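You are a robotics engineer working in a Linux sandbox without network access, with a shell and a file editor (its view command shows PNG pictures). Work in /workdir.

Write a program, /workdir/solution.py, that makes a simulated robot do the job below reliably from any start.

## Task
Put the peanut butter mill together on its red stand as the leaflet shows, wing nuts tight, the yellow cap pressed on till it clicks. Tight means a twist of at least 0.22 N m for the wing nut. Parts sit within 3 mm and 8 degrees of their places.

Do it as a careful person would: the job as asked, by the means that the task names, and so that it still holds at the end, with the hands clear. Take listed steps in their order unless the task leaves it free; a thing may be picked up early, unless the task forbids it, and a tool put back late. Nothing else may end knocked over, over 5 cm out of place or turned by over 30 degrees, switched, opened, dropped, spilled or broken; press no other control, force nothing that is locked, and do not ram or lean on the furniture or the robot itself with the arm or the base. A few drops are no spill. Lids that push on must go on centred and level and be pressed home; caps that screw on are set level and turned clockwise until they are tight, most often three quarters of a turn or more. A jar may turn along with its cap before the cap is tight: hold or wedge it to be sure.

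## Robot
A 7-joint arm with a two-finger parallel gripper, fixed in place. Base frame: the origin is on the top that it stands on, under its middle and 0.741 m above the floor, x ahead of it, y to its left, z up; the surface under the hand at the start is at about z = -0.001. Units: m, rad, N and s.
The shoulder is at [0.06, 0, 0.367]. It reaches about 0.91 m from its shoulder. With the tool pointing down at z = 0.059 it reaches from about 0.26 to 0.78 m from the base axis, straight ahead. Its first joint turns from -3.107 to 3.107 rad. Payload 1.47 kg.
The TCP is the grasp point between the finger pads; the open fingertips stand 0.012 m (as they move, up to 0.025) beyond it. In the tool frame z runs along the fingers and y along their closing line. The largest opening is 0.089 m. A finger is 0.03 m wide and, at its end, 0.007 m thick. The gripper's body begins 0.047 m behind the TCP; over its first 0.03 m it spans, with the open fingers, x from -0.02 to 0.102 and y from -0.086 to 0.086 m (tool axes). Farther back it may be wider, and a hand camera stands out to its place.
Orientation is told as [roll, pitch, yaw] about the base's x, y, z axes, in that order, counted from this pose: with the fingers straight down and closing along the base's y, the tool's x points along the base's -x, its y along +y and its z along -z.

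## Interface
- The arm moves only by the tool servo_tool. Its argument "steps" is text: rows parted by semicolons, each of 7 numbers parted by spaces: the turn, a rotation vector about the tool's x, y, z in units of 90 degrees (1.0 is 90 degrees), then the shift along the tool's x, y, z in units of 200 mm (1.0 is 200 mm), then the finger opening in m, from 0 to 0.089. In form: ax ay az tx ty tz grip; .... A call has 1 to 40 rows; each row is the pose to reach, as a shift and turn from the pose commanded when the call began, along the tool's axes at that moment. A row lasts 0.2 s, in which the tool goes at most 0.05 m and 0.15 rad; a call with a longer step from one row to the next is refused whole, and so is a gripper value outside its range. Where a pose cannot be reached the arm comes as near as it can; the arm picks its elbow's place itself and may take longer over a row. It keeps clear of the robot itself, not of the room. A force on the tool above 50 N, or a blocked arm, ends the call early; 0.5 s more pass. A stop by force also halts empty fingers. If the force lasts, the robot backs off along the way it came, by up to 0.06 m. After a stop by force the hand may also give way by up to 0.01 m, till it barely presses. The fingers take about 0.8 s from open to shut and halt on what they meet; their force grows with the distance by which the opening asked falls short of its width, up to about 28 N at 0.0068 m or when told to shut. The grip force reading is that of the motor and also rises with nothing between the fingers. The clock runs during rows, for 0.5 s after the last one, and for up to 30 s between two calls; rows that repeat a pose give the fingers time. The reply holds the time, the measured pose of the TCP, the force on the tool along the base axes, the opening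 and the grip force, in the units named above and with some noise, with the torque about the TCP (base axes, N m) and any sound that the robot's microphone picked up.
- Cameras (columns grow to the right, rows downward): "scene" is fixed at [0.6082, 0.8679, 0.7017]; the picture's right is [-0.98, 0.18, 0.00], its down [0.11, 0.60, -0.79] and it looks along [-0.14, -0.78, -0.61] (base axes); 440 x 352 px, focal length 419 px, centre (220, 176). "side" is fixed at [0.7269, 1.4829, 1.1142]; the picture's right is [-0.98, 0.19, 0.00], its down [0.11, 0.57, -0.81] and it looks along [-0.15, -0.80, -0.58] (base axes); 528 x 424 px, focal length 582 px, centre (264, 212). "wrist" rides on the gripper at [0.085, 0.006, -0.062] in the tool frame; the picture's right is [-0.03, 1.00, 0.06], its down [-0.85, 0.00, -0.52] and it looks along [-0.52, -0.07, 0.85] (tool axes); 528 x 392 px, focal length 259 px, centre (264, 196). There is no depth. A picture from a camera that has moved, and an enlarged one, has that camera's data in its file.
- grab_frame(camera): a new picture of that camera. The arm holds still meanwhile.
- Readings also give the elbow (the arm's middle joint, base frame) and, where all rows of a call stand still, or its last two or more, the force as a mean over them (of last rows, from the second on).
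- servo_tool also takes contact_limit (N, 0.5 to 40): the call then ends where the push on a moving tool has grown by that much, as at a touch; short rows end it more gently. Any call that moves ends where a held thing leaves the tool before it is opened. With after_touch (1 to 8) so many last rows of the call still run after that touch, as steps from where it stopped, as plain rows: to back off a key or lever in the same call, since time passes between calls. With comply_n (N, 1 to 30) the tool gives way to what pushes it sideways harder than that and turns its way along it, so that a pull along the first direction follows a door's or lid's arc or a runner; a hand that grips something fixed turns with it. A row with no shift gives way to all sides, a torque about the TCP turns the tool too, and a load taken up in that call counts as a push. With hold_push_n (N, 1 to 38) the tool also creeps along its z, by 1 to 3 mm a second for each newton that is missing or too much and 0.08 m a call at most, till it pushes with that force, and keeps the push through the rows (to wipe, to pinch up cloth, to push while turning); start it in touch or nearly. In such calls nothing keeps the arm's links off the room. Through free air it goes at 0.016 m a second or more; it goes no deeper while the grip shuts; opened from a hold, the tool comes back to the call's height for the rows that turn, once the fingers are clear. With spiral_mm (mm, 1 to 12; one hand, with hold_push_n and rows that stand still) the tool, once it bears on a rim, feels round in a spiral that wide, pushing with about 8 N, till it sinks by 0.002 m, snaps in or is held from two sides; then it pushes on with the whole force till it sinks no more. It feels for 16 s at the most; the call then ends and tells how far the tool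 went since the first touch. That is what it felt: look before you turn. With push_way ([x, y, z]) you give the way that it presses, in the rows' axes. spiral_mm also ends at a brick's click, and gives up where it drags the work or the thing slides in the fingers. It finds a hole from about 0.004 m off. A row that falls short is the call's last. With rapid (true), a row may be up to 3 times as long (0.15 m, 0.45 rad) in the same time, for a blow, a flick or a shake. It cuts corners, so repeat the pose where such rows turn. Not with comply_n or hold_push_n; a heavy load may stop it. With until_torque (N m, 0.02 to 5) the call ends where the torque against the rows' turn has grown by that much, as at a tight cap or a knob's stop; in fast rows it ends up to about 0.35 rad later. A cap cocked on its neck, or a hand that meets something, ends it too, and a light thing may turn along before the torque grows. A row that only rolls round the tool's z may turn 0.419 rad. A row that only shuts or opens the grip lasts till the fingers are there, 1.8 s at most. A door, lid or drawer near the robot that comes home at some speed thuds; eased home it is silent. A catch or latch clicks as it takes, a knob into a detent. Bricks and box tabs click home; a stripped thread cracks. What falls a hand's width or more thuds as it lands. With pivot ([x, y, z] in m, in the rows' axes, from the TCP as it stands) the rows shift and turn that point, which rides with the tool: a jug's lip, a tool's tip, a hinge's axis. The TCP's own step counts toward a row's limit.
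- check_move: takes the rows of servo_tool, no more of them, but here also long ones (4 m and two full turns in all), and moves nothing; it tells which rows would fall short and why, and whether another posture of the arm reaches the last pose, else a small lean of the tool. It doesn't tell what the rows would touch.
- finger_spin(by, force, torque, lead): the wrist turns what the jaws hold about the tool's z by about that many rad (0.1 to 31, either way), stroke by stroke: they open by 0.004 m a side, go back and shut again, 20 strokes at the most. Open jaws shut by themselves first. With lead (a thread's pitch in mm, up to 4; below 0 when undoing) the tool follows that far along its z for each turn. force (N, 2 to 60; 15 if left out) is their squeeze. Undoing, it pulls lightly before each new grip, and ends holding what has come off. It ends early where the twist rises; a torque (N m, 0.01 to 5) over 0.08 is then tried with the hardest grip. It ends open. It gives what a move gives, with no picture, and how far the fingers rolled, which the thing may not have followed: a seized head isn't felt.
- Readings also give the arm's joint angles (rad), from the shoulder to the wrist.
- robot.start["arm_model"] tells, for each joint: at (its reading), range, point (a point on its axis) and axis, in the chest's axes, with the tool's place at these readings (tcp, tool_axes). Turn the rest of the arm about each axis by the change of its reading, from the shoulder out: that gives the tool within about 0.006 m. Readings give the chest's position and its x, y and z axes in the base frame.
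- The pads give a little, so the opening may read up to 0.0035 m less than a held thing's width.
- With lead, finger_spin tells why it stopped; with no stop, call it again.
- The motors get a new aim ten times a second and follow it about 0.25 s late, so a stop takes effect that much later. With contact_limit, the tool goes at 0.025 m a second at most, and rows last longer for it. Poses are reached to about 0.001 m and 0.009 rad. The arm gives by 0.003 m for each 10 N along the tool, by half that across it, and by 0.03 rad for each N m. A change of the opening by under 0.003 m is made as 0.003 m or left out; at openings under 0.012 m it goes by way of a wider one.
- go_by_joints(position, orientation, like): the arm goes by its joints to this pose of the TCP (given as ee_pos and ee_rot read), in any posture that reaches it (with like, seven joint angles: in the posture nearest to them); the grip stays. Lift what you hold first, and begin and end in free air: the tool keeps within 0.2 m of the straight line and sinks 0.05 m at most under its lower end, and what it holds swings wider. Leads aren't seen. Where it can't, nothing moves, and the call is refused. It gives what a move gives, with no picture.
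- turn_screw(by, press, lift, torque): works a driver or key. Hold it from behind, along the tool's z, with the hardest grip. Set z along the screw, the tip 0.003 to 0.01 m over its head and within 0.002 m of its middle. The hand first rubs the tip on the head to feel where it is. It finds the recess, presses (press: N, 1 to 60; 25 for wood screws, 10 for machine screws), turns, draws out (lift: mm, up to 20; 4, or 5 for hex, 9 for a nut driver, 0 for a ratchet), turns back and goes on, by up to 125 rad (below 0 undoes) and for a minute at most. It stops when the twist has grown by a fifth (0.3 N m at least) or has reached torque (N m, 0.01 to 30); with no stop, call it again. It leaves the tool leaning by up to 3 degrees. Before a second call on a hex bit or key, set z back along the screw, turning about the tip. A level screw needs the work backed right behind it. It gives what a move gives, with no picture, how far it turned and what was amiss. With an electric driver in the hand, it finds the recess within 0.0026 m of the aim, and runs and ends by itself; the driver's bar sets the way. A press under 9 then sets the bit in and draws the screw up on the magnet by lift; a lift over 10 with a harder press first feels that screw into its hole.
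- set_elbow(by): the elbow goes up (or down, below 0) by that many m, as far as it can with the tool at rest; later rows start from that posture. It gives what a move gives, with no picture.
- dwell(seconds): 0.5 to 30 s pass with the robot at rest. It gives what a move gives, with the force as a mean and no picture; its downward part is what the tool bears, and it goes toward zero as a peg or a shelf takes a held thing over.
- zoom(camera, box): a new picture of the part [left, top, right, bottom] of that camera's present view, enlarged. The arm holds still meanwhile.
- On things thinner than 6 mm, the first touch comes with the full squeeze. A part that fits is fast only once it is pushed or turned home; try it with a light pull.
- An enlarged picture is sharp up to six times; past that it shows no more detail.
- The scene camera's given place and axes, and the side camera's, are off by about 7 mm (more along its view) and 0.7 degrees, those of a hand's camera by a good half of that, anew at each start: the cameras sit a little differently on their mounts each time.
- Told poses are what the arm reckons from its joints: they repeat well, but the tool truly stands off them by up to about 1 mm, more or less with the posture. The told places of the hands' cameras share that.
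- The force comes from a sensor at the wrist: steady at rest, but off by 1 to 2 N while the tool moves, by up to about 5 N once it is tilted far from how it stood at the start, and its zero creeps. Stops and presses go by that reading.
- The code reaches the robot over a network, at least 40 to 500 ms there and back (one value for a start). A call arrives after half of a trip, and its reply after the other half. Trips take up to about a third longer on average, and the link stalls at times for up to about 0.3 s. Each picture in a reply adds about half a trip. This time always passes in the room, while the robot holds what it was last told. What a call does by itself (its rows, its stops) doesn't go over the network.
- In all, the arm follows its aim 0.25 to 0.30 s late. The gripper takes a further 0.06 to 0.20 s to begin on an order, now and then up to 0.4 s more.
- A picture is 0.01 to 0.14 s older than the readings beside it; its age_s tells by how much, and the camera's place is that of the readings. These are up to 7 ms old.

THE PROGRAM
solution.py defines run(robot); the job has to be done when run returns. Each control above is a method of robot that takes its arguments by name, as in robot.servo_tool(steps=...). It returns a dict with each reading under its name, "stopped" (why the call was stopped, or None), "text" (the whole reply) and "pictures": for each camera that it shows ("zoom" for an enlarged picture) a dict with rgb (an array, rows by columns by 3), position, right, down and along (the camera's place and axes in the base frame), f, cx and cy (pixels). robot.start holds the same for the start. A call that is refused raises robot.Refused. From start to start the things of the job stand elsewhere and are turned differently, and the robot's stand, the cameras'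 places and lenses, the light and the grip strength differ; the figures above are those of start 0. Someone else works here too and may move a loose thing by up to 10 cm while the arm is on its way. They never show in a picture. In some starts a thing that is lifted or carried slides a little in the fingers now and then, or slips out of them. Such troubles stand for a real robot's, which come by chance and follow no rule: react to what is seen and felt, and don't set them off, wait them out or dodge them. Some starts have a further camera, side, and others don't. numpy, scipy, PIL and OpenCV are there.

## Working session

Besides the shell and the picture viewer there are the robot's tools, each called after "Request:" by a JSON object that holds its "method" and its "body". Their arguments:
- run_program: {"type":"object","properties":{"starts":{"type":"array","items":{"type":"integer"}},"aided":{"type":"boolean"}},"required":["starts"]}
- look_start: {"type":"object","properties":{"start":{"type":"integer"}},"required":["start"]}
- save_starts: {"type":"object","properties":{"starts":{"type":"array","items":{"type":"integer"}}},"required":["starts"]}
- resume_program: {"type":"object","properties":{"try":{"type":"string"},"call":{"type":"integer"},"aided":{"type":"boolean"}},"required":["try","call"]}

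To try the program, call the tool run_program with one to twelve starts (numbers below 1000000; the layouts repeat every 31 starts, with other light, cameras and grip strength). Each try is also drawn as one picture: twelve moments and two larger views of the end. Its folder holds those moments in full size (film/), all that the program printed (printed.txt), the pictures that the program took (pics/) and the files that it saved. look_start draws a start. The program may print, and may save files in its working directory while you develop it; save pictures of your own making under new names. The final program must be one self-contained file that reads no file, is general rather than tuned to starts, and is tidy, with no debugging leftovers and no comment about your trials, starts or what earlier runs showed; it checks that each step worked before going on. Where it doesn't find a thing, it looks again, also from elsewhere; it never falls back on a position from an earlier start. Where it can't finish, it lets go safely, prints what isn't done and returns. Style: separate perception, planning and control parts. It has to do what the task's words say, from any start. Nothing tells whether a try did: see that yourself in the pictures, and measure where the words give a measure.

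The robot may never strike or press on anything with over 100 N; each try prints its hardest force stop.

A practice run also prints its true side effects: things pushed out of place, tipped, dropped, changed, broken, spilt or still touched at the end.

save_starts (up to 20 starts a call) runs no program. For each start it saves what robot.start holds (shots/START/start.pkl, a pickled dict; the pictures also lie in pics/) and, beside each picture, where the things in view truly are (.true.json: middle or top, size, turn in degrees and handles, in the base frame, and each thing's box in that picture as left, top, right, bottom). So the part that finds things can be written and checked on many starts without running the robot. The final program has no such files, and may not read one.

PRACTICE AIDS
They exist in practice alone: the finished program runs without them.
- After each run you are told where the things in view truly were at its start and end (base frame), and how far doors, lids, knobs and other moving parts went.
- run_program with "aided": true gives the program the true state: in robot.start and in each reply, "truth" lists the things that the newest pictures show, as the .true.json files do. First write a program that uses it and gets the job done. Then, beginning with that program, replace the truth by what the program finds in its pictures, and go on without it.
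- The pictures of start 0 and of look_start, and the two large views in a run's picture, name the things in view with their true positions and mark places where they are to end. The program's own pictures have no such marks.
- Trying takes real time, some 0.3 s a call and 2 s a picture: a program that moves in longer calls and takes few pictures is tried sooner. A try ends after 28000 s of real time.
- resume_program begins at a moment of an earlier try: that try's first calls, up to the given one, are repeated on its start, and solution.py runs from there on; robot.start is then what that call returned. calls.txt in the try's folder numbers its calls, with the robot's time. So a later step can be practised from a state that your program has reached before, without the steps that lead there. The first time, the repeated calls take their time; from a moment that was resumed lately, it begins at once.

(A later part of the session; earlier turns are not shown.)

View /workdir/runs/038_start201/film.png

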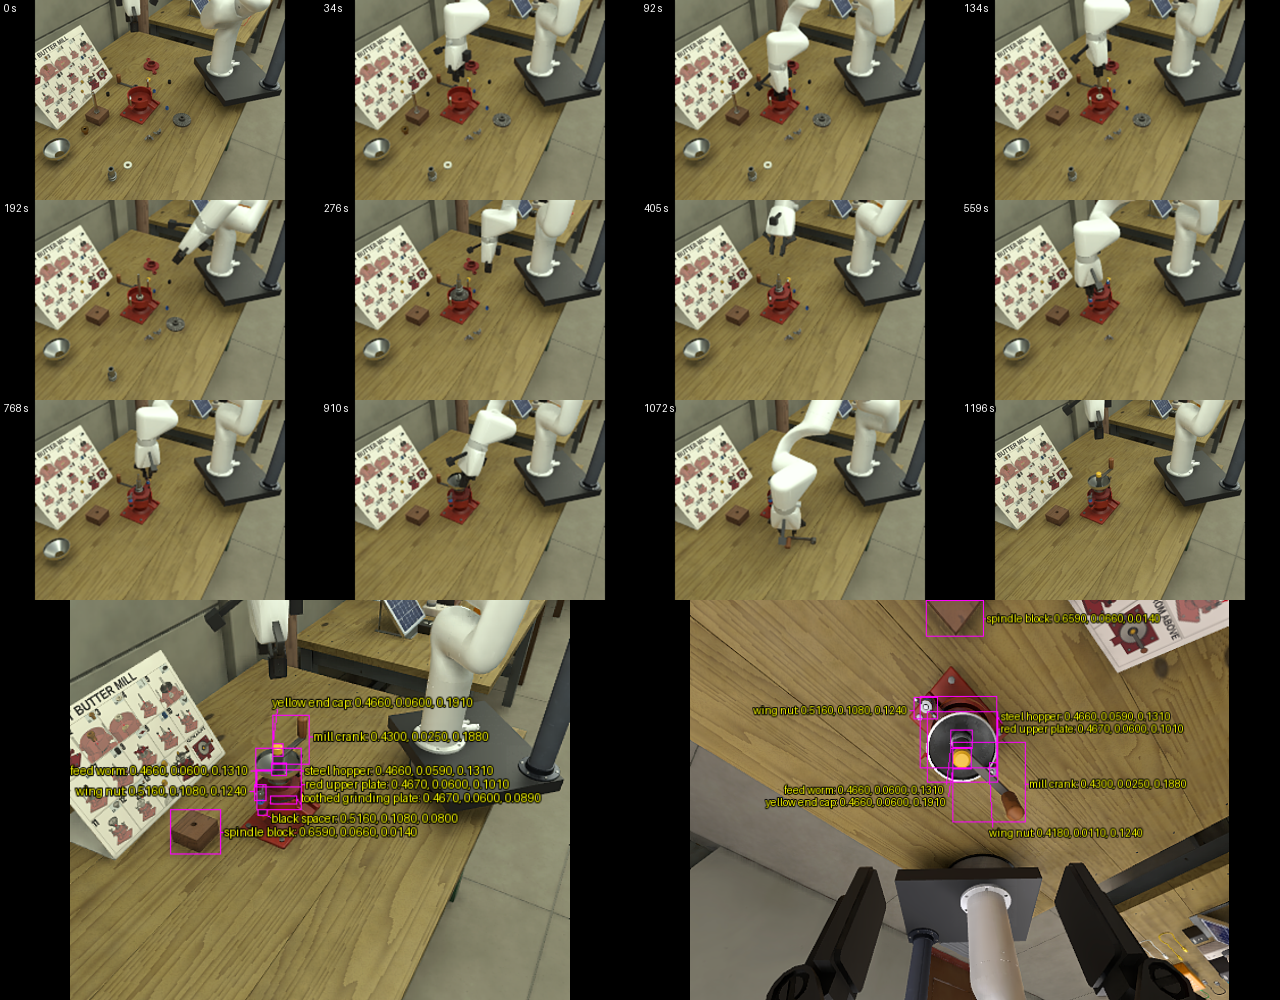

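```bash
cd /workdir && ls runs/038_start201 runs/038_start201/film; ls runs/038_start201/pics | tail -8; cat runs/038_start201/printed.txt; grep -n -i "snap\|click\|thud\|crack" runs/038_start20*/calls.txt | cut -c1-220 | head -40
```

```text
runs/038_start201:
calls.txt
film
film.png
pics
printed.txt
solution.py

runs/038_start201/film:
00_0s.png
01_34s.png
02_92s.png
03_134s.png
04_192s.png
05_276s.png
06_405s.png
07_559s.png
08_768s.png
09_910s.png
10_1072s.png
11_1196s.png
763_zoom.json
763_zoom.png
771_zoom.json
771_zoom.png
772_zoom.json
772_zoom.png
777_zoom.json
777_zoom.png
Setback: the toothed plate slipped out of the fingers.
Setback: the crank slipped out of the fingers.
Setback: the crank slipped out of the fingers.
Setback: there is no way to take the crank.
Setback: the crank did not stay where it was put.
The mill is put together.
```

```bash
cd /workdir && head -5 runs/038_start201/calls.txt | cut -c1-200; cat > dev/ends.py <<'EOF'
import sys,glob,cv2,numpy as np
run=sys.argv[1]
tiles=[]
for d in sorted(glob.glob(f'runs/{run}_start*')):
    f=sorted(glob.glob(d+'/film/11_*'))[0]
    im=cv2.imread(f)
    im=cv2.resize(im,(660,528),interpolation=cv2.INTER_CUBIC)
    cv2.putText(im,d.split('_')[-1],(5,20),0,0.7,(0,255,255),2)
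    tiles.append(im)
while len(tiles)%3: tiles.append(np.zeros_like(tiles[0]))
cv2.imwrite(f'/tmp/ends_{run}.png',np.vstack([np.hstack(tiles[i:i+3]) for i in range(0,len(tiles),3)]))
EOF
python dev/ends.py 038
```

```text
1 2.5 s go_by_joints
2 2.6 s grab_frame
3 5.2 s go_by_joints
4 5.3 s grab_frame
5 7.9 s go_by_joints
```

View /tmp/ends_038.png

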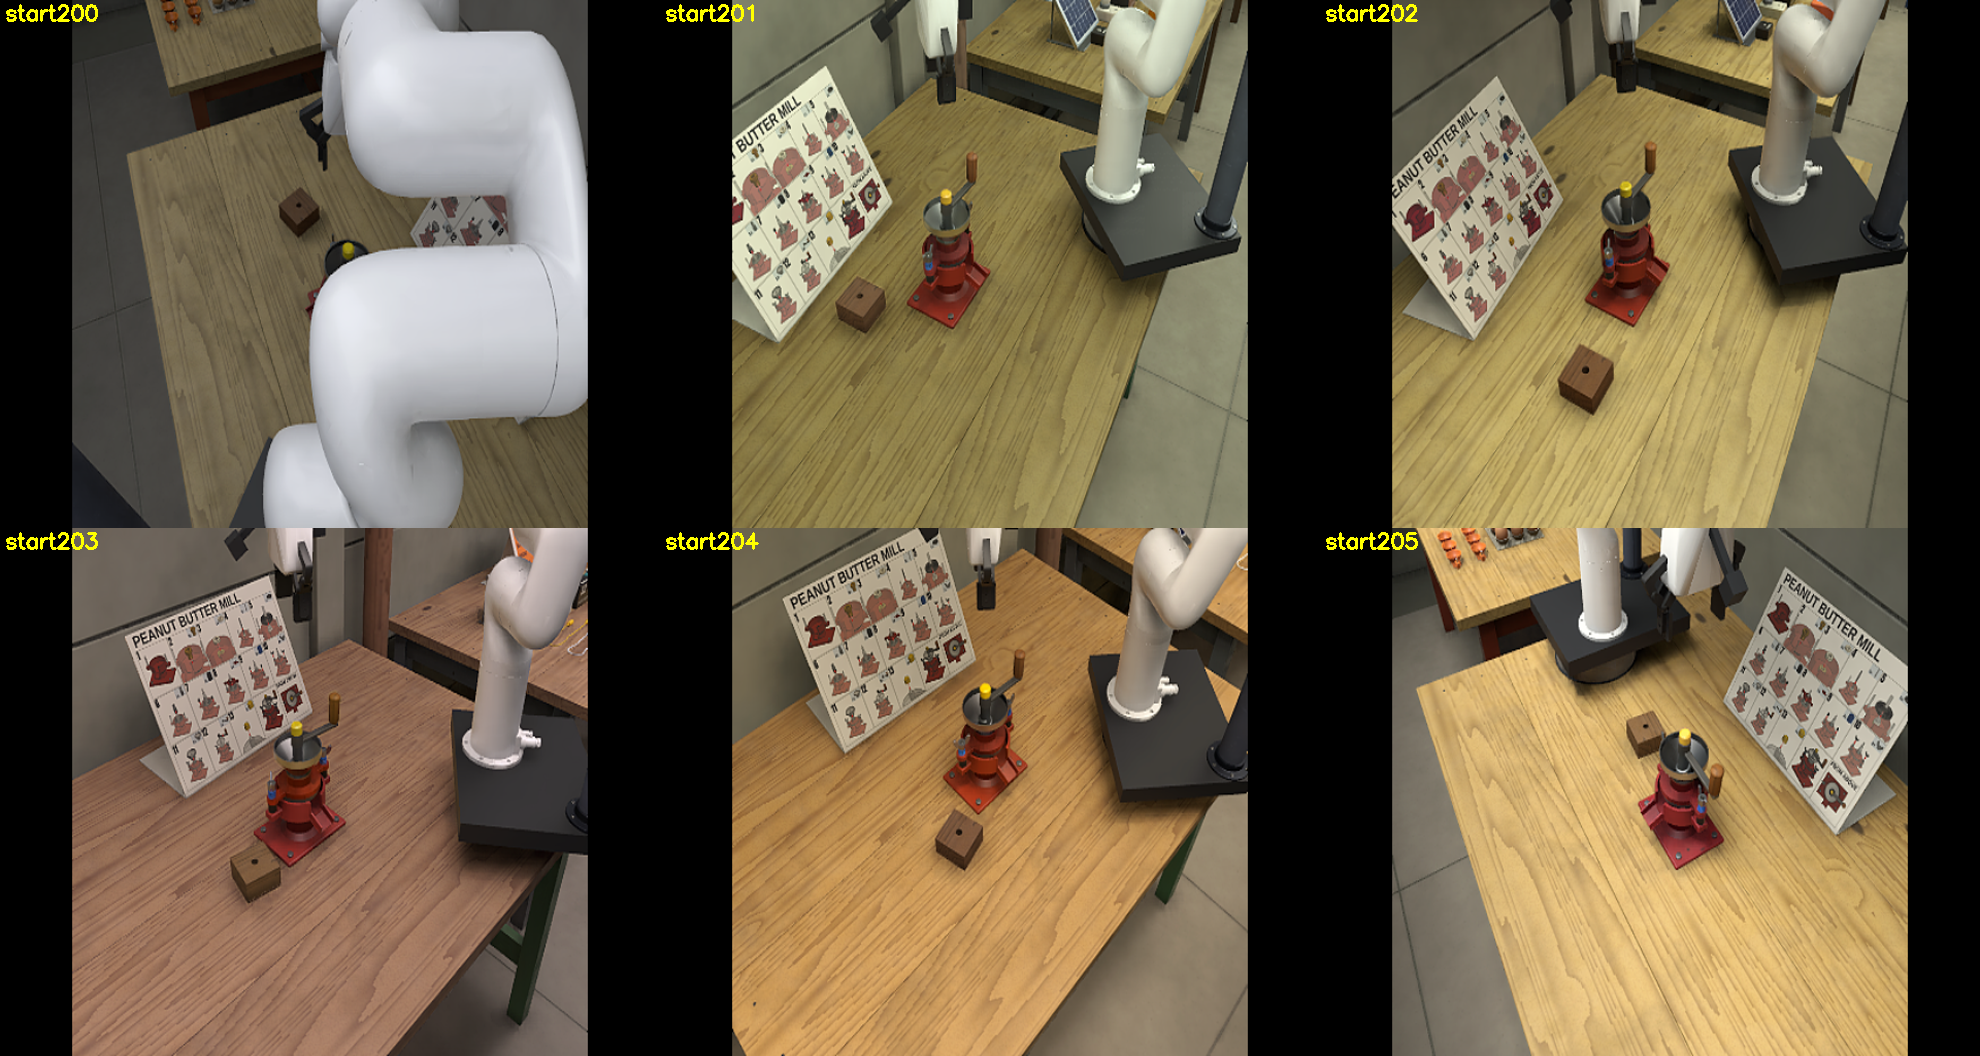

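Request:
{"method": "run_program", "body": {"starts": [206,207,208,209,210,211]}}

```text
start 206: the program ran to its end; ended at 1229 s after 593 calls; force stops 0; side effects: none; picture: runs/039_start206/film.png
truly, at the start (base frame, m): brass bush middle [0.56, -0.273, 0.007], turned -79.0 degrees; white thrust ring middle [0.346, -0.091, -0.004], turned -14.0 degrees; mill spindle middle [0.664, -0.176, 0.073], turned -39.0 degrees; toothed grinding plate middle [0.833, -0.164, 0.002], turned -37.0 degrees; feed worm middle [0.621, -0.256, 0.023], turned 159.0 degrees; red upper plate middle [0.209, -0.272, 0.004], turned 168.0 degrees; black spacer middle [0.673, -0.311, 0.001], turned 13.0 degrees; blue spring middle [0.109, -0.313, 0.0], turned -17.0 degrees; black spacer middle [0.409, -0.03, 0.001], turned -85.0 degrees; blue spring middle [0.212, -0.123, 0.0], turned 156.0 degrees; steel hopper middle [0.699, -0.506, 0.02], turned 125.0 degrees; mill crank middle [0.207, -0.354, 0.02], turned -160.0 degrees; wing nut middle [0.373, -0.401, 0.0], turned -116.0 degrees; wing nut middle [0.518, -0.329, 0.0], turned -30.0 degrees; yellow end cap middle [0.403, -0.129, 0.0], turned 117.0 degrees; spindle block middle [0.664, -0.176, 0.011], turned -176.0 degrees
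truly, at the end (base frame, m): brass bush middle [0.417, -0.23, 0.049], turned -83.0 degrees; white thrust ring middle [0.417, -0.23, 0.067], turned -26.0 degrees; mill spindle middle [0.417, -0.23, 0.113], turned -59.0 degrees; toothed grinding plate middle [0.418, -0.23, 0.086], turned 1.0 degrees; feed worm middle [0.417, -0.229, 0.127], turned 121.0 degrees; red upper plate middle [0.417, -0.23, 0.098], turned 1.0 degrees; black spacer middle [0.349, -0.233, 0.077], turned -12.0 degrees; blue spring middle [0.486, -0.228, 0.102], turned 11.0 degrees; black spacer middle [0.486, -0.228, 0.077], turned 112.0 degrees; blue spring middle [0.348, -0.232, 0.102], turned 158.0 degrees; steel hopper middle [0.417, -0.23, 0.128], turned 138.0 degrees; mill crank middle [0.367, -0.231, 0.184], turned -179.0 degrees; wing nut middle [0.349, -0.232, 0.12], turned -155.0 degrees; wing nut middle [0.486, -0.228, 0.12], turned -10.0 degrees; yellow end cap middle [0.417, -0.23, 0.187], turned -13.0 degrees
Setback: the toothed plate slipped out of the fingers.
Setback: the hopper does not go down to its seat.
The mill is put together.

start 207: the program ran to its end; ended at 1227 s after 774 calls; force stops 0; side effects: none; picture: runs/039_start207/film.png
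truly, at the start (base frame, m): brass bush middle [0.358, 0.274, 0.011], turned -124.0 degrees; white thrust ring middle [0.614, -0.071, 0.0], turned 173.0 degrees; mill spindle middle [0.519, 0.222, 0.078], turned -149.0 degrees; toothed grinding plate middle [0.381, -0.042, 0.006], turned -176.0 degrees; feed worm middle [0.662, 0.282, 0.028], turned -123.0 degrees; red upper plate middle [0.353, 0.129, 0.008], turned 126.0 degrees; black spacer middle [0.316, -0.035, 0.005], turned 18.0 degrees; blue spring middle [0.285, 0.113, 0.004], turned 90.0 degrees; black spacer middle [0.382, -0.193, 0.005], turned -27.0 degrees; blue spring middle [0.445, -0.143, 0.004], turned 26.0 degrees; steel hopper middle [0.772, 0.369, 0.024], turned -103.0 degrees; mill crank middle [0.457, -0.221, 0.025], turned 46.0 degrees; wing nut middle [0.574, 0.332, 0.004], turned 118.0 degrees; wing nut middle [0.826, 0.141, 0.004], turned 0.0 degrees; yellow end cap middle [0.258, -0.229, 0.004], turned 37.0 degrees; spindle block middle [0.519, 0.222, 0.016], turned -114.0 degrees
truly, at the end (base frame, m): brass bush middle [0.508, 0.058, 0.053], turned -155.0 degrees; white thrust ring middle [0.508, 0.059, 0.072], turned 154.0 degrees; mill spindle middle [0.508, 0.059, 0.118], turned -138.0 degrees; toothed grinding plate middle [0.508, 0.059, 0.091], turned -138.0 degrees; feed worm middle [0.507, 0.059, 0.132], turned -137.0 degrees; red upper plate middle [0.508, 0.059, 0.103], turned -136.0 degrees; black spacer middle [0.458, 0.011, 0.082], turned -89.0 degrees; blue spring middle [0.458, 0.011, 0.107], turned 68.0 degrees; black spacer middle [0.558, 0.106, 0.082], turned 32.0 degrees; blue spring middle [0.557, 0.106, 0.107], turned 57.0 degrees; steel hopper middle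 [0.509, 0.059, 0.133], turned -61.0 degrees; mill crank middle [0.469, 0.024, 0.19], turned -138.0 degrees; wing nut middle [0.558, 0.106, 0.125], turned -119.0 degrees; wing nut middle [0.458, 0.011, 0.125], turned -48.0 degrees; yellow end cap middle [0.507, 0.058, 0.193], turned 95.0 degrees; spindle block middle [0.519, 0.222, 0.016], turned -114.0 degrees
Setback: the brass bush is not between the fingers.
Setback: the brass bush is not where it was.
Setback: the toothed plate slipped out of the fingers.
Setback: the wing nut slipped out of the fingers.
Setback: the hopper slipped out of the fingers.
Setback: the crank slipped out of the fingers.
Setback: the crank did not stay where it was put.
The mill is put together.

start 208: the program ran to its end; ended at 970 s after 525 calls; force stops 0; side effects: none; picture: runs/039_start208/film.png
truly, at the start (base frame, m): brass bush middle [0.414, 0.195, 0.011], turned 132.0 degrees; white thrust ring middle [0.691, 0.126, 0.0], turned 58.0 degrees; mill spindle middle [0.713, 0.344, 0.079], turned 158.0 degrees; toothed grinding plate middle [0.642, 0.478, 0.006], turned 164.0 degrees; feed worm middle [0.847, 0.289, 0.028], turned 40.0 degrees; red upper plate middle [0.309, 0.242, 0.009], turned -131.0 degrees; black spacer middle [0.498, 0.345, 0.005], turned -48.0 degrees; blue spring middle [0.566, 0.299, 0.004], turned -16.0 degrees; black spacer middle [0.507, -0.029, 0.005], turned -84.0 degrees; blue spring middle [0.283, -0.134, 0.004], turned -138.0 degrees; steel hopper middle [0.833, 0.193, 0.025], turned -35.0 degrees; mill crank middle [0.663, 0.007, 0.025], turned 49.0 degrees; wing nut middle [0.441, -0.124, 0.005], turned 40.0 degrees; wing nut middle [0.349, -0.105, 0.005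], turned 40.0 degrees; yellow end cap middle [0.639, 0.275, 0.004], turned 119.0 degrees
truly, at the end (base frame, m): brass bush middle [0.532, 0.138, 0.054], turned 115.0 degrees; white thrust ring middle [0.531, 0.139, 0.073], turned 102.0 degrees; mill spindle middle [0.531, 0.139, 0.119], turned 164.0 degrees; toothed grinding plate middle [0.531, 0.139, 0.092], turned 164.0 degrees; feed worm middle [0.531, 0.138, 0.134], turned 104.0 degrees; red upper plate middle [0.532, 0.139, 0.104], turned -137.0 degrees; black spacer middle [0.583, 0.186, 0.083], turned -64.0 degrees; blue spring middle [0.481, 0.091, 0.108], turned -56.0 degrees; black spacer middle [0.481, 0.091, 0.083], turned 155.0 degrees; blue spring middle [0.583, 0.186, 0.108], turned -79.0 degrees; steel hopper middle [0.531, 0.14, 0.134], turned -61.0 degrees; mill crank middle [0.493, 0.103, 0.192], turned -136.0 degrees; wing nut middle [0.481, 0.091, 0.126], turned -139.0 degrees; wing nut middle [0.582, 0.186, 0.126], turned 72.0 degrees; yellow end cap middle [0.53, 0.138, 0.195], turned 91.0 degrees
Setback: the blue spring is not between the fingers.
Setback: the blue spring is not where it was.
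The mill is put together.

start 209: the program ran to its end; ended at 1127 s after 1192 calls; force stops 0; side effects: none; picture: runs/039_start209/film.png
truly, at the start (base frame, m): brass bush middle [0.221, 0.654, 0.011], turned -109.0 degrees; white thrust ring middle [0.429, 0.426, 0.0], turned 107.0 degrees; mill spindle middle [0.251, 0.464, 0.077], turned 155.0 degrees; toothed grinding plate middle [0.134, 0.269, 0.006], turned -97.0 degrees; feed worm middle [0.415, 0.299, 0.028], turned 58.0 degrees; red upper plate middle [0.333, 0.089, 0.009], turned -95.0 degrees; black spacer middle [0.179, 0.167, 0.005], turned -23.0 degrees; blue spring middle [0.461, 0.512, 0.004], turned -111.0 degrees; black spacer middle [0.482, 0.235, 0.005], turned -27.0 degrees; blue spring middle [0.335, 0.546, 0.004], turned 8.0 degrees; steel hopper middle [0.53, 0.605, 0.024], turned 14.0 degrees; mill crank middle [0.451, -0.007, 0.025], turned 92.0 degrees; wing nut middle [0.418, 0.238, 0.004], turned 124.0 degrees; wing nut middle [0.191, 0.336, 0.004], turned -60.0 degrees; yellow end cap middle [0.176, 0.117, 0.004], turned 133.0 degrees; spindle block middle [0.251, 0.464, 0.016], turned -98.0 degrees
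truly, at the end (base frame, m): brass bush middle [0.221, 0.654, 0.011], turned -109.0 degrees; white thrust ring middle [0.429, 0.426, 0.0], turned 107.0 degrees; mill spindle middle [0.251, 0.464, 0.077], turned 155.0 degrees; toothed grinding plate middle [0.134, 0.269, 0.006], turned -97.0 degrees; feed worm middle [0.415, 0.299, 0.028], turned 58.0 degrees; red upper plate middle [0.333, 0.089, 0.009], turned -95.0 degrees; black spacer middle [0.179, 0.167, 0.005], turned -23.0 degrees; blue spring middle [0.461, 0.512, 0.004], turned -111.0 degrees; black spacer middle [0.482, 0.235, 0.005], turned -27.0 degrees; blue spring middle [0.335, 0.546, 0.004], turned 8.0 degrees; steel hopper middle [0.53, 0.605, 0.024], turned 14.0 degrees; mill crank middle [0.451, -0.007, 0.025], turned 92.0 degrees; wing nut middle [0.418, 0.238, 0.004], turned 124.0 degrees; wing nut middle [0.191, 0.336, 0.004], turned -60.0 degrees; yellow end cap middle [0.176, 0.117, 0.004], turned 133.0 degrees
Setback: the brass bush is not to be seen.
Setback: the brass bush is not to be seen.
Setback: the brass bush is not to be seen.
Setback: the brass bush is not to be seen.
Setback: the brass bush is not to be seen.
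Setback: the brass bush is not to be seen.
Setback: the brass bush is not to be seen.
Setback: the brass bush is not to be seen.
Setback: the brass bush is not to be seen.
Setback: the brass bush is not to be seen.
Setback: the brass bush is not to be seen.
Setback: the brass bush is not to be seen.
Setback: the brass bush is not to be seen.
Setback: the brass bush is not to be seen.
Setback: the brass bush is not to be seen.
Not done: brass bush, white ring, spindle, toothed plate, feed worm, black spacer, black spacer, upper plate, blue spring, blue spring, wing nut, wing nut, hopper, crank, yellow cap

start 210: the program ran to its end; ended at 1103 s after 669 calls; force stops 0; side effects: none; picture: runs/039_start210/film.png
truly, at the start (base frame, m): brass bush middle [0.308, 0.175, 0.009], turned -38.0 degrees; white thrust ring middle [0.672, 0.182, -0.001], turned 77.0 degrees; mill spindle middle [0.558, 0.204, 0.075], turned 76.0 degrees; toothed grinding plate middle [0.665, 0.401, 0.005], turned 167.0 degrees; feed worm middle [0.424, 0.282, 0.026], turned 140.0 degrees; red upper plate middle [0.337, -0.05, 0.007], turned -154.0 degrees; black spacer middle [0.733, 0.196, 0.003], turned 19.0 degrees; blue spring middle [0.461, 0.344, 0.002], turned 5.0 degrees; black spacer middle [0.261, 0.113, 0.003], turned -28.0 degrees; steel hopper middle [0.826, 0.253, 0.023], turned -74.0 degrees; mill crank middle [0.362, -0.222, 0.023], turned -105.0 degrees; wing nut middle [0.342, 0.238, 0.003], turned 35.0 degrees; wing nut middle [0.535, 0.011, 0.003], turned -36.0 degrees; yellow end cap middle [0.276, -0.202, 0.002], turned 48.0 degrees; spindle block middle [0.558, 0.204, 0.014], turned -83.0 degrees
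truly, at the end (base frame, m): brass bush middle [0.445, 0.094, 0.051], turned -67.0 degrees; white thrust ring middle [0.445, 0.094, 0.069], turned 93.0 degrees; mill spindle middle [0.444, 0.094, 0.114], turned 47.0 degrees; toothed grinding plate middle [0.445, 0.094, 0.087], turned 47.0 degrees; feed worm middle [0.444, 0.094, 0.128], turned 107.0 degrees; red upper plate middle [0.445, 0.093, 0.099], turned -134.0 degrees; black spacer middle [0.491, 0.143, 0.079], turned 12.0 degrees; blue spring middle [0.397, 0.045, 0.103], turned -38.0 degrees; black spacer middle [0.398, 0.045, 0.079], turned 165.0 degrees; steel hopper middle [0.444, 0.093, 0.129], turned -14.0 degrees; mill crank middle [0.41, 0.057, 0.185], turned -133.0 degrees; wing nut middle [0.491, 0.142, 0.121], turned 131.0 degrees; wing nut middle [0.398, 0.044, 0.121], turned 129.0 degrees; yellow end cap middle [0.444, 0.094, 0.188], turned 110.0 degrees; spindle block middle [0.557, 0.204, 0.014], turned -83.0 degrees
Setback: the black spacer slipped out of the fingers.
Setback: the hopper slipped out of the fingers.
Setback: the hopper does not go down to its seat.
The mill is put together.

start 211: the program ran to its end; ended at 915 s after 530 calls; force stops 0; side effects: none; picture: runs/039_start211/film.png
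truly, at the start (base frame, m): brass bush middle [0.12, -0.219, 0.011], turned 4.0 degrees; white thrust ring middle [0.186, -0.478, 0.0], turned -164.0 degrees; mill spindle middle [0.233, -0.292, 0.075], turned -99.0 degrees; toothed grinding plate middle [0.339, -0.487, 0.006], turned 62.0 degrees; feed worm middle [0.343, -0.275, 0.027], turned 28.0 degrees; red upper plate middle [0.651, -0.058, 0.008], turned -83.0 degrees; black spacer middle [0.308, -0.156, 0.005], turned -157.0 degrees; blue spring middle [0.546, -0.341, 0.004], turned 171.0 degrees; black spacer middle [0.309, -0.376, 0.005], turned -112.0 degrees; blue spring middle [0.667, -0.315, 0.004], turned -99.0 degrees; steel hopper middle [0.345, -0.089, 0.024], turned -69.0 degrees; mill crank middle [0.512, -0.057, 0.024], turned 79.0 degrees; wing nut middle [0.794, -0.111, 0.004], turned 139.0 degrees; wing nut middle [0.386, -0.375, 0.004], turned 138.0 degrees; yellow end cap middle [0.717, -0.228, 0.004], turned -24.0 degrees; spindle block middle [0.233, -0.292, 0.015], turned 15.0 degrees
truly, at the end (base frame, m): brass bush middle [0.493, -0.198, 0.052], turned 56.0 degrees; white thrust ring middle [0.493, -0.198, 0.07], turned -102.0 degrees; mill spindle middle [0.493, -0.198, 0.114], turned -57.0 degrees; toothed grinding plate middle [0.493, -0.198, 0.088], turned 3.0 degrees; feed worm middle [0.493, -0.198, 0.128], turned 63.0 degrees; red upper plate middle [0.493, -0.198, 0.099], turned -176.0 degrees; black spacer middle [0.427, -0.202, 0.079], turned 117.0 degrees; blue spring middle [0.427, -0.201, 0.103], turned 175.0 degrees; black spacer middle [0.56, -0.194, 0.079], turned -78.0 degrees; blue spring middle [0.559, -0.194, 0.103], turned -94.0 degrees; steel hopper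 middle [0.493, -0.198, 0.128], turned -126.0 degrees; mill crank middle [0.543, -0.195, 0.184], turned 3.0 degrees; wing nut middle [0.56, -0.194, 0.121], turned -96.0 degrees; wing nut middle [0.426, -0.201, 0.121], turned -152.0 degrees; yellow end cap middle [0.494, -0.198, 0.187], turned 71.0 degrees
Setback: the wing nut slipped out of the fingers.
Setback: the hopper is not where it was.
The mill is put together.
```

View /workdir/runs/039_start209/film.png

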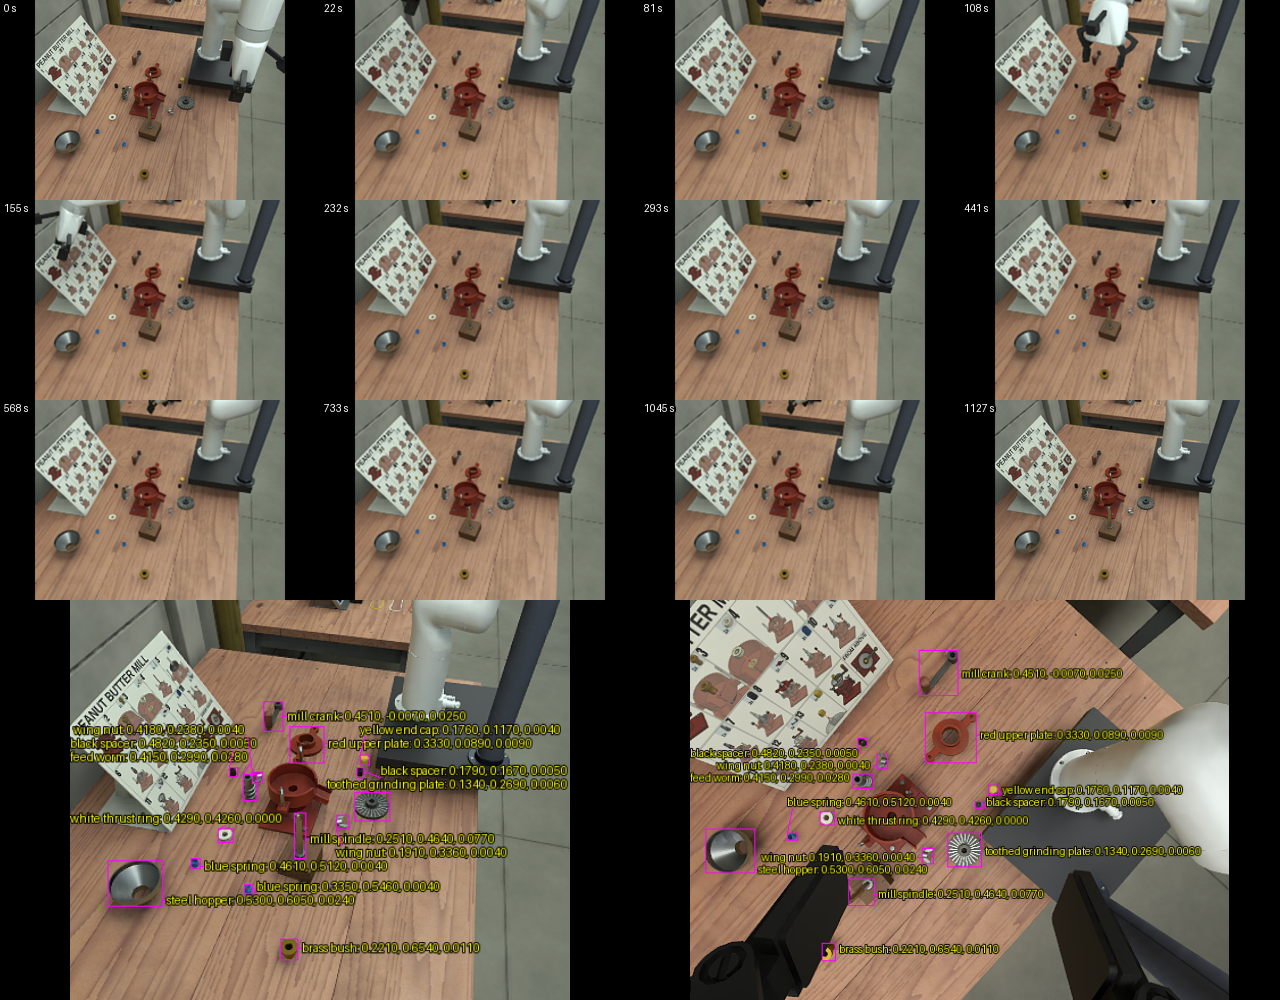

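```bash
cd /workdir && wc -l src/*.py && cat src/35_survey.py
```

```text
   347 src/10_base.py
   123 src/20_shapes.py
   232 src/30_view.py
   361 src/35_survey.py
    48 src/37_inhand.py
   223 src/50_plan.py
   374 src/52_grasp.py
   113 src/60_control.py
    41 src/62_eye.py
   120 src/64_scout.py
   358 src/66_fitter.py
    85 src/70_job.py
  2425 total
# =============================================================================
# Perception: the survey of the table
# =============================================================================

class Chart:
    """A square grid on a level plane."""

    def __init__(self, middle, half, cell):
        self.corner, self.cell, self.count = middle - half * (X + Y), cell, int(2 * half / cell)

    def points(self, cells):
        return self.corner + np.asarray(cells, float) @ [X, Y] * self.cell

    def cells(self, points):
        return (points - self.corner)[..., :2] / self.cell

    def draw(self, view, image):
        """An image of that view as it falls on the plane."""
        lens = np.array([[view.f, 0, view.centre[0]], [0, view.f, view.centre[1]], Z])
        plane = np.column_stack([X * self.cell, Y * self.cell, self.corner - view.pose.p])
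        return cv2.warpPerspective(image, lens @ view.pose.R.T @ plane, (self.count,) * 2,
                                   flags=cv2.INTER_LINEAR | cv2.WARP_INVERSE_MAP)

    def peaks(self, image, apart, least):
        """The places of the image's peaks, highest first."""
        image = image.astype(np.float32)
        while image.max() > least:
            cell = cv2.minMaxLoc(image)[3]
            yield self.points(cell)
            cv2.circle(image, cell, int(apart / self.cell), least - 1, -1)


def find_stand(views, near):
    """The stand, from the reddest places that the views show, or None."""
    chart = Chart(near * [1, 1, 0] + 0.07 * Z, 0.6, 5 * MM)
    red = seen = 0
    for view in views:
        mask = chart.draw(view, view.open_pixels())
        red, seen = red + mask * (chart.draw(view, view.smooth(2.2)) @ [1, -1, 0]), seen + mask
    red = cv2.blur(red / np.maximum(seen, 1), (19, 19))
    for place in itertools.islice(chart.peaks(red, 0.08, 0.1), 4):
        guesses = [Body(STAND, Pose(place - 0.075 * Z, turn(Z * yaw)), 0.96) for yaw in circle(30)]
        fits = [refine(body, views, reach=8 * MM, x=0.02, y=0.02, z=0.003, yaw=0.2, scale=0.03)
                for _, body in scan(guesses, views, 0.05, 6 * MM, keep=4)]
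        score, stand = best_scored((support(fit, views)[0], fit) for fit in fits)
        if score > 0.35:
            return stand
    return None


def grain_matches(views, chart):
    """Pairs of views, with the pixels at which both show the same spots of the table's grain."""
    grid = np.array(list(itertools.product(range(20, chart.count - 20, 32), repeat=2)), np.float32)
    maps = []
    for view in views:
        tones = chart.draw(view, view.smooth(0.5).mean(2))
        detail = tones - cv2.GaussianBlur(tones, (0, 0), 4)
        detail /= np.sqrt(cv2.GaussianBlur(detail ** 2, (0, 0), 4)) + 1e-3
        free = sample(cv2.erode(chart.draw(view, view.open_pixels()), np.ones((35, 35))), grid) > 0
        maps.append((view, np.clip(128 + 40 * detail, 0, 255).astype(np.uint8), free))
    for (a, map_a, free_a), (b, map_b, free_b) in itertools.combinations(maps, 2):
        cells = grid[free_a & free_b]
        if len(cells) < 10:
            continue
        moved, found, error = cv2.calcOpticalFlowPyrLK(map_a, map_b, cells, None, winSize=(31, 31), maxLevel=2)
        good = (found.ravel() > 0) & (error.ravel() < 22)
        if good.sum() >= 5:
            yield a, a.project(chart.points(cells[good])), b, b.project(chart.points(moved[good]))


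def calibrate(views, middle, table_z=None):
    """The camera's offset from its told pose, and the table's height, at which the views agree."""
    def adopt(numbers):
        correction = Pose(numbers[:3], turn(numbers[3:6]))
        for view in views:
            view.pose = view.told @ correction
        return correction, numbers[6] if table_z is None else table_z

    def misfit(numbers):
        z = adopt(numbers)[1]
        gaps = [(a.on_level(in_a, z) - b.on_level(in_b, z))[:, :2].ravel() for a, in_a, b, in_b in matches]
        return np.concatenate([*gaps, 0.03 * numbers]) / MM

    numbers = np.zeros(7)
    for cell, tolerance in ((4 * MM, 2.0), (2.5 * MM, 0.6), (1.5 * MM, 0.3), (1.5 * MM, 0.3)):
        matches = list(grain_matches(views, Chart(np.r_[middle[:2], adopt(numbers)[1]], 0.45, cell)))
        numbers = least_squares(misfit, numbers, loss="cauchy", f_scale=tolerance, x_scale=MM).x
    return adopt(numbers)


def find_leaflet(views, stand):
    """The leaflet, which stands behind the stand and faces it, or None."""
    best = 0.4, None
    for x, y in itertools.product((0, -0.12, 0.12, -0.24, 0.24), (0.34, 0.46)):
        place = stand.pose.apply(x * X + y * Y)
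        guesses = [Body(LEAFLET, Pose(place, turn(Z * (stand.pose.yaw + yaw))), scale)
                   for yaw in np.arange(-0.2, 0.21, 0.05) for scale in (0.94, 1.0, 1.06)]
        for _, guess in scan(guesses, views, 0.09, 12 * MM, keep=3):
            fit = refine(guess, views, reach=0.02, x=0.05, y=0.05, yaw=0.2, scale=0.1)
            best = best_scored([best, (support(fit, views)[0], fit)])
        if best[0] > 0.75:
            break
    return best[1]


def middle_value(layers):
    """The median of the layers where they are not NaN, and 0 where all are."""
    layers = np.sort(layers, 0)
    count = np.isfinite(layers).sum(0, keepdims=True)
    pair = [np.take_along_axis(layers, np.maximum(count - k, 0) // 2, 0)[0] for k in (0, 1)]
    return np.nan_to_num(sum(pair) / 2)


def find_table_edge(views, stand, fixed):
    """The corners of the wooden top round the stand."""
    chart = Chart(stand.pose.p, 0.8, 5 * MM)
    warmth = middle_value([np.where(chart.draw(view, view.open_pixels(fixed)),
                                    chart.draw(view, view.smooth(1.5)) @ [1, 0, -1], np.nan) for view in views])
    near = slice(chart.count // 2 - 40, chart.count // 2 + 40)
    wood = np.uint8(warmth > 0.65 * np.percentile(warmth[near, near], 60))
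    labels = cv2.connectedComponents(cv2.morphologyEx(wood, cv2.MORPH_OPEN, np.ones((13, 13))))[1]
    top = labels == np.bincount(labels[near, near].ravel())[1:].argmax() + 1
    return chart.points(cv2.boxPoints(cv2.minAreaRect(cv2.findNonZero(np.uint8(top)))))


class TableMap:
    """The table's colours, scaled so that bare wood varies by about 1, where no known body covers it."""

    def __init__(self, views, chart, corners, known):
        top = np.zeros((chart.count,) * 2, np.uint8)
        cv2.fillConvexPoly(top, np.int32(chart.cells(corners)), 1)
        layers = [np.full((*top.shape, 3), np.nan, np.float32)]
        for view in views:
            mask = cv2.erode(top & chart.draw(view, view.open_pixels(known)), None) > 0
            if mask.sum() > 500:
                tones = chart.draw(view, view.smooth(0.5))
                layers.append(np.where(mask[..., None], tones - np.median(tones[mask], 0), np.nan))
        self.chart, self.seen = chart, np.isfinite(layers).any(0)[..., 0]
        colours = middle_value(layers)[tuple(distance_transform_edt(~self.seen, return_indices=True)[1])]
        wood = (colours - cv2.blur(colours, (21, 21)))[self.seen][::3]
        for _ in range(6):
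            spread = wood.T @ wood / (len(wood) + 1) + 0.01 ** 2 * np.eye(3) + 0.04 ** 2
            whiten = np.linalg.cholesky(np.linalg.inv(spread))
            wood = wood[norm(wood @ whiten) < 3]
        self.colours = np.uint8(np.clip(128 + 4 * colours @ whiten, 0, 255))

    def spots(self, radius):
        """Places where a patch of about that radius stands out, the clearest first."""
        cells = radius / self.chart.cell
        around = cv2.medianBlur(self.colours, int(2 * cells) * 2 + 1)
        contrast = np.minimum(norm(np.float32(self.colours) - around) / 4, 6) * self.seen
        return self.chart.peaks(cv2.GaussianBlur(contrast, (0, 0), 0.3 * cells), 1.1 * radius, 1.6)


def clearest(views, place, others, count=4):
    """The views that show a place from nearest, one for each camera position."""
    ring = place + 0.01 * Z + 0.015 * towards(circle(6))
    chosen = []
    for view in sorted(views, key=lambda v: (round(norm(v.pose.p - place), 2), norm(v.project(place) - v.size / 2))):
        if len(chosen) < count and all(norm(view.pose.p - v.pose.p) > 0.02 for v in chosen):
            seen = view.shows(view.project(ring), 10)
            for body in (view.hand, *others):
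                seen = seen & ~body.hides(ring, view.pose.p) if seen.any() else seen
            if seen.sum() >= 4:
                chosen.append(view)
    return chosen


def likeness(kind, body, views, others):
    """How much the pictures look like that kind of thing in the body's place (up to 1)."""
    score, share = support(body, views, others)
    seen = colour(body, views, others)
    off = np.abs(seen - np.clip(seen, *np.transpose([kind.lightness, kind.warmth]))).sum()
    return score * min(1.0, share / 0.35) - min(0.4, 2 * off)


def best_fit(kind, guesses, views, others, reach, grain):
    """The likeness and the body of the best guess, once slid over the table and refined."""
    is_lying = abs(guesses[0].pose.tilt - np.pi / 2) < 0.1
    rolling = {"pitch": 0.1} if is_lying and kind.period and not kind.side_looks else {}
    fits = [refine(guess, views, others, 1.5 * grain, turn(Z * guess.pose.yaw), x=0.01, y=0.01, yaw=0.3, **rolling)
            for _, guess in scan(guesses, views, reach, grain, others, keep=2)]
    return best_scored((likeness(kind, fit, views, others), fit) for fit in fits)


SEEN, SURE = 0.5, 0.72
SMALL = 0.025


@dataclass(frozen=True)
class Group:
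    """Kinds that show on the table as a patch of about that radius, within reach of their middles."""
    kinds: tuple
    patch: float
    reach: float
    tries: int


GROUPS = (Group((UPPER, HOPPER, PLATE, BLOCK), 0.045, 0.04, 6),
          Group((CRANK, SPINDLE), 0.022, 0.075, 12),
          Group((WORM, BUSH, RING, NUT, CAP, SPACER, SPRING), 0.013, 0.018, 14))


@dataclass(eq=False)
class Part:
    """A loose thing; its body is None while its place is not known."""
    kind: Kind
    body: Body = None
    fitted: bool = False
    misses: int = 0
    lost_at: list = field(default_factory=list)
    doubted_at: list = field(default_factory=list)


class Scene:
    """What is known of the table and of the things on it."""

    def __init__(self, stand, leaflet, views):
        self.stand, self.scale, self.table_z = stand, stand.scale, stand.pose.p[2]
        self.fixed = [stand, leaflet, Body(ROBOT_BASE, Pose())]
        self.wall = Body(WALL, leaflet.pose)
        self.corners = find_table_edge(views, stand, self.fixed)
        self.parts = [Part(kind) for kind in KINDS for _ in range(kind.count)]

    def bodies(self, *but):
        return self.fixed + [part.body for part in self.parts if part.body and part not in but]

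    def of_kind(self, kind):
        return [part for part in self.parts if part.kind is kind]

    def missing(self, *kinds):
        return [part for part in self.parts if part.kind in kinds and not part.body]

    def match(self, kind, posture, place, views, others, reach):
        """The likeness and the body of a thing that rests in that posture within reach of a place."""
        radius = kind.shape.radius
        grain = np.clip(0.08 * radius, 1.5 * MM, 5 * MM)
        period, looks = (kind.period, ()) if abs(posture[2, 2]) > 0.99 else (2 * np.pi, kind.side_looks)
        count = 3 if period == HEX else max(1, int(np.ceil(period * radius / grain / 2.5)))
        guesses = [kind.resting(place, turn(Z * yaw) @ posture, self.scale) for yaw in circle(count, period)]
        sets = [[replace(guess, shape=shape) for guess in guesses] for shape in looks or [kind.shape]]
        return best_scored(best_fit(kind, alike, views, others, reach, grain) for alike in sets)

    def suspects(self, group, views, middle, half):
        """The places in a square of the table where something of the group's size lies, the clearest first."""
        chart = Chart(np.r_[middle[:2], self.table_z], half, 2 * MM)
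        return TableMap(views, chart, self.corners, self.bodies()).spots(group.patch)

    def identify(self, coarse, fine, middle, half, fallen):
        """Looks for the missing parts in a square of the table; if fallen, on any of their faces."""
        for group in GROUPS:
            self.spot_spindle(fine)
            parts, finds = self.missing(*group.kinds), []
            if not parts:
                continue
            for place in itertools.islice(self.suspects(group, coarse, middle, half), group.tries + 2 * len(parts)):
                views = clearest(fine, place, self.bodies())
                if not views or not self.missing(*group.kinds) or self.is_taken(place):
                    continue
                here = [(*self.match(kind, posture, place, views, self.bodies(), group.reach), kind)
                        for kind in group.kinds if self.missing(kind)
                        for posture in kind.postures[:None if fallen else 1]]
                self.assign(here, SURE)
                finds += here
            self.assign(finds, SEEN)

    def is_taken(self, place):
        return any(norm((part.body.skin - place)[:, :2]).min() < 6 * MM for part in self.parts
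                   if part.body and not part.fitted)

    def assign(self, finds, least):
        for score, body, kind in sorted(finds, key=lambda find: -find[0]):
            for part in self.missing(kind)[:1]:
                doubted = any(norm(place - body.middle) < 0.012 for place in part.doubted_at)
                if score > (SURE if doubted else least) and not any(body.overlaps(b) for b in self.bodies()):
                    part.body = body

    def spot_spindle(self, views):
        """Looks for the missing spindle in its block."""
        block = self.of_kind(BLOCK)[0].body
        for part in self.missing(SPINDLE) if block else ():
            views = clearest(views, block.point(0, 0, 90), self.fixed)
            guesses = [Body(SPINDLE.shape, Pose(block.point(0, 0, 5), turn(Z * yaw)), self.scale)
                       for yaw in circle(4, HEX)]
            if views:
                score, body = best_fit(SPINDLE, guesses, views, self.bodies(), 3 * MM, 1.5 * MM)
                part.body = body if score > 0.4 else None

    def forget(self, part):
        if part.body:
            part.lost_at.append(part.body.middle)
            part.doubted_at.append(part.body.middle)
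        part.body = None

    def refit(self, part, view, fallen=False):
        """Corrects a loose part's pose from a close picture; forgets the part if it is not there."""
        kind, body, others = part.kind, part.body, self.bodies(part)
        score, fit = 0, None
        if not fallen:
            yaws = circle(8, HEX) - HEX / 2 if kind.period == HEX and body.pose.tilt < 0.1 else [0]
            guesses = [body.at(body.pose @ Pose(R=turn(Z * yaw))) for yaw in yaws]
            score, fit = best_fit(kind, guesses, [view], others, 7 * MM, 1 * MM)
        if score < SURE or kind is NUT:
            rival = best_scored(self.match(kind, posture, body.ground, [view], others, 0.025)
                                for posture in kind.postures)
            if rival[0] > max(SEEN, score + 0.03):
                score, fit = rival
        if score > 0.4:
            part.body = fit
        else:
            self.forget(part)
        return part.body is not None

    def review(self, views):
        """Forgets the loose parts that the views show to be gone."""
        for part in self.parts:
            near = part.body and not part.fitted and clearest(views, part.body.middle, self.bodies(part))
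            if near and support(part.body, near, self.bodies(part))[1] > 0.5:
                if best_fit(part.kind, [part.body], near, self.bodies(part), 3 * MM, 1.5 * MM)[0] < 0.35:
                    self.forget(part)

    def fit_over(self, part, seat, views, heights=(0,)):
        """The likeness and the body of a part that is about its seat, or by any of these heights over it."""
        yaws = {NUT: circle(24, np.pi), SPINDLE: circle(8, HEX), UPPER: (0, 0.2, -0.2)}.get(part.kind, (0,))
        sags = (0, 0.035, 0.07, 0.1) if part.kind is CRANK else (0,)
        guesses = [seat.at(seat.pose @ Pose(height * Z, turn(Z * yaw + Y * sag)))
                   for yaw, sag, height in itertools.product(yaws, sags, heights)]
        return best_fit(part.kind, guesses, views, self.bodies(part), 6 * MM, 1 * MM)

    def spot_seated(self, part, seat, views):
        """Looks whether a part that was let go on its seat is there; forgets it if not."""
        score, body = self.fit_over(part, seat, views)
        shift, angle = seat.pose.apart(body.pose)
        part.fitted = score > 0.4 and shift < 4.5 * MM and (part.kind is not UPPER or angle < 0.05)
        part.body = body
        if not part.fitted:
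            self.forget(part)

    def spot_threaded(self, part, seat, rise, views):
        """Looks for a missing part on its way down to its seat, which is that long."""
        views = clearest(views, seat.middle + 0.01 * Z, self.fixed)
        score, body = self.fit_over(part, seat, views, np.arange(0, rise + 1 * MM, 2 * MM)) if views else (0, None)
        if score > 0.54:
            part.body = body
            if seat.pose.apart(body.pose)[0] < 3.5 * MM:
                self.spot_seated(part, seat, views)

    def spot_on_mill(self, part, views):
        """Looks for a missing small part on the level faces of the stand and of what is fitted to it."""
        def has(kind):
            return self.of_kind(kind)[0].fitted

        finds, top = [], 106.8 if has(UPPER) else 96.7 if has(PLATE) else BOWL_FLOOR
        places = [*(towards(circle(12)) * [62, 46, 0] + 10 * Z), *(towards(circle(7)) * 32 + top * Z)]
        for place in (self.stand.point(*place) for place in places if part.kind.shape.radius < SMALL):
            if near := clearest(views, place, self.bodies()):
                finds += [(*self.match(part.kind, posture, place, near, self.bodies(), 0.024), part.kind)
                          for posture in part.kind.postures]
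        self.assign(finds, 0.6)
```

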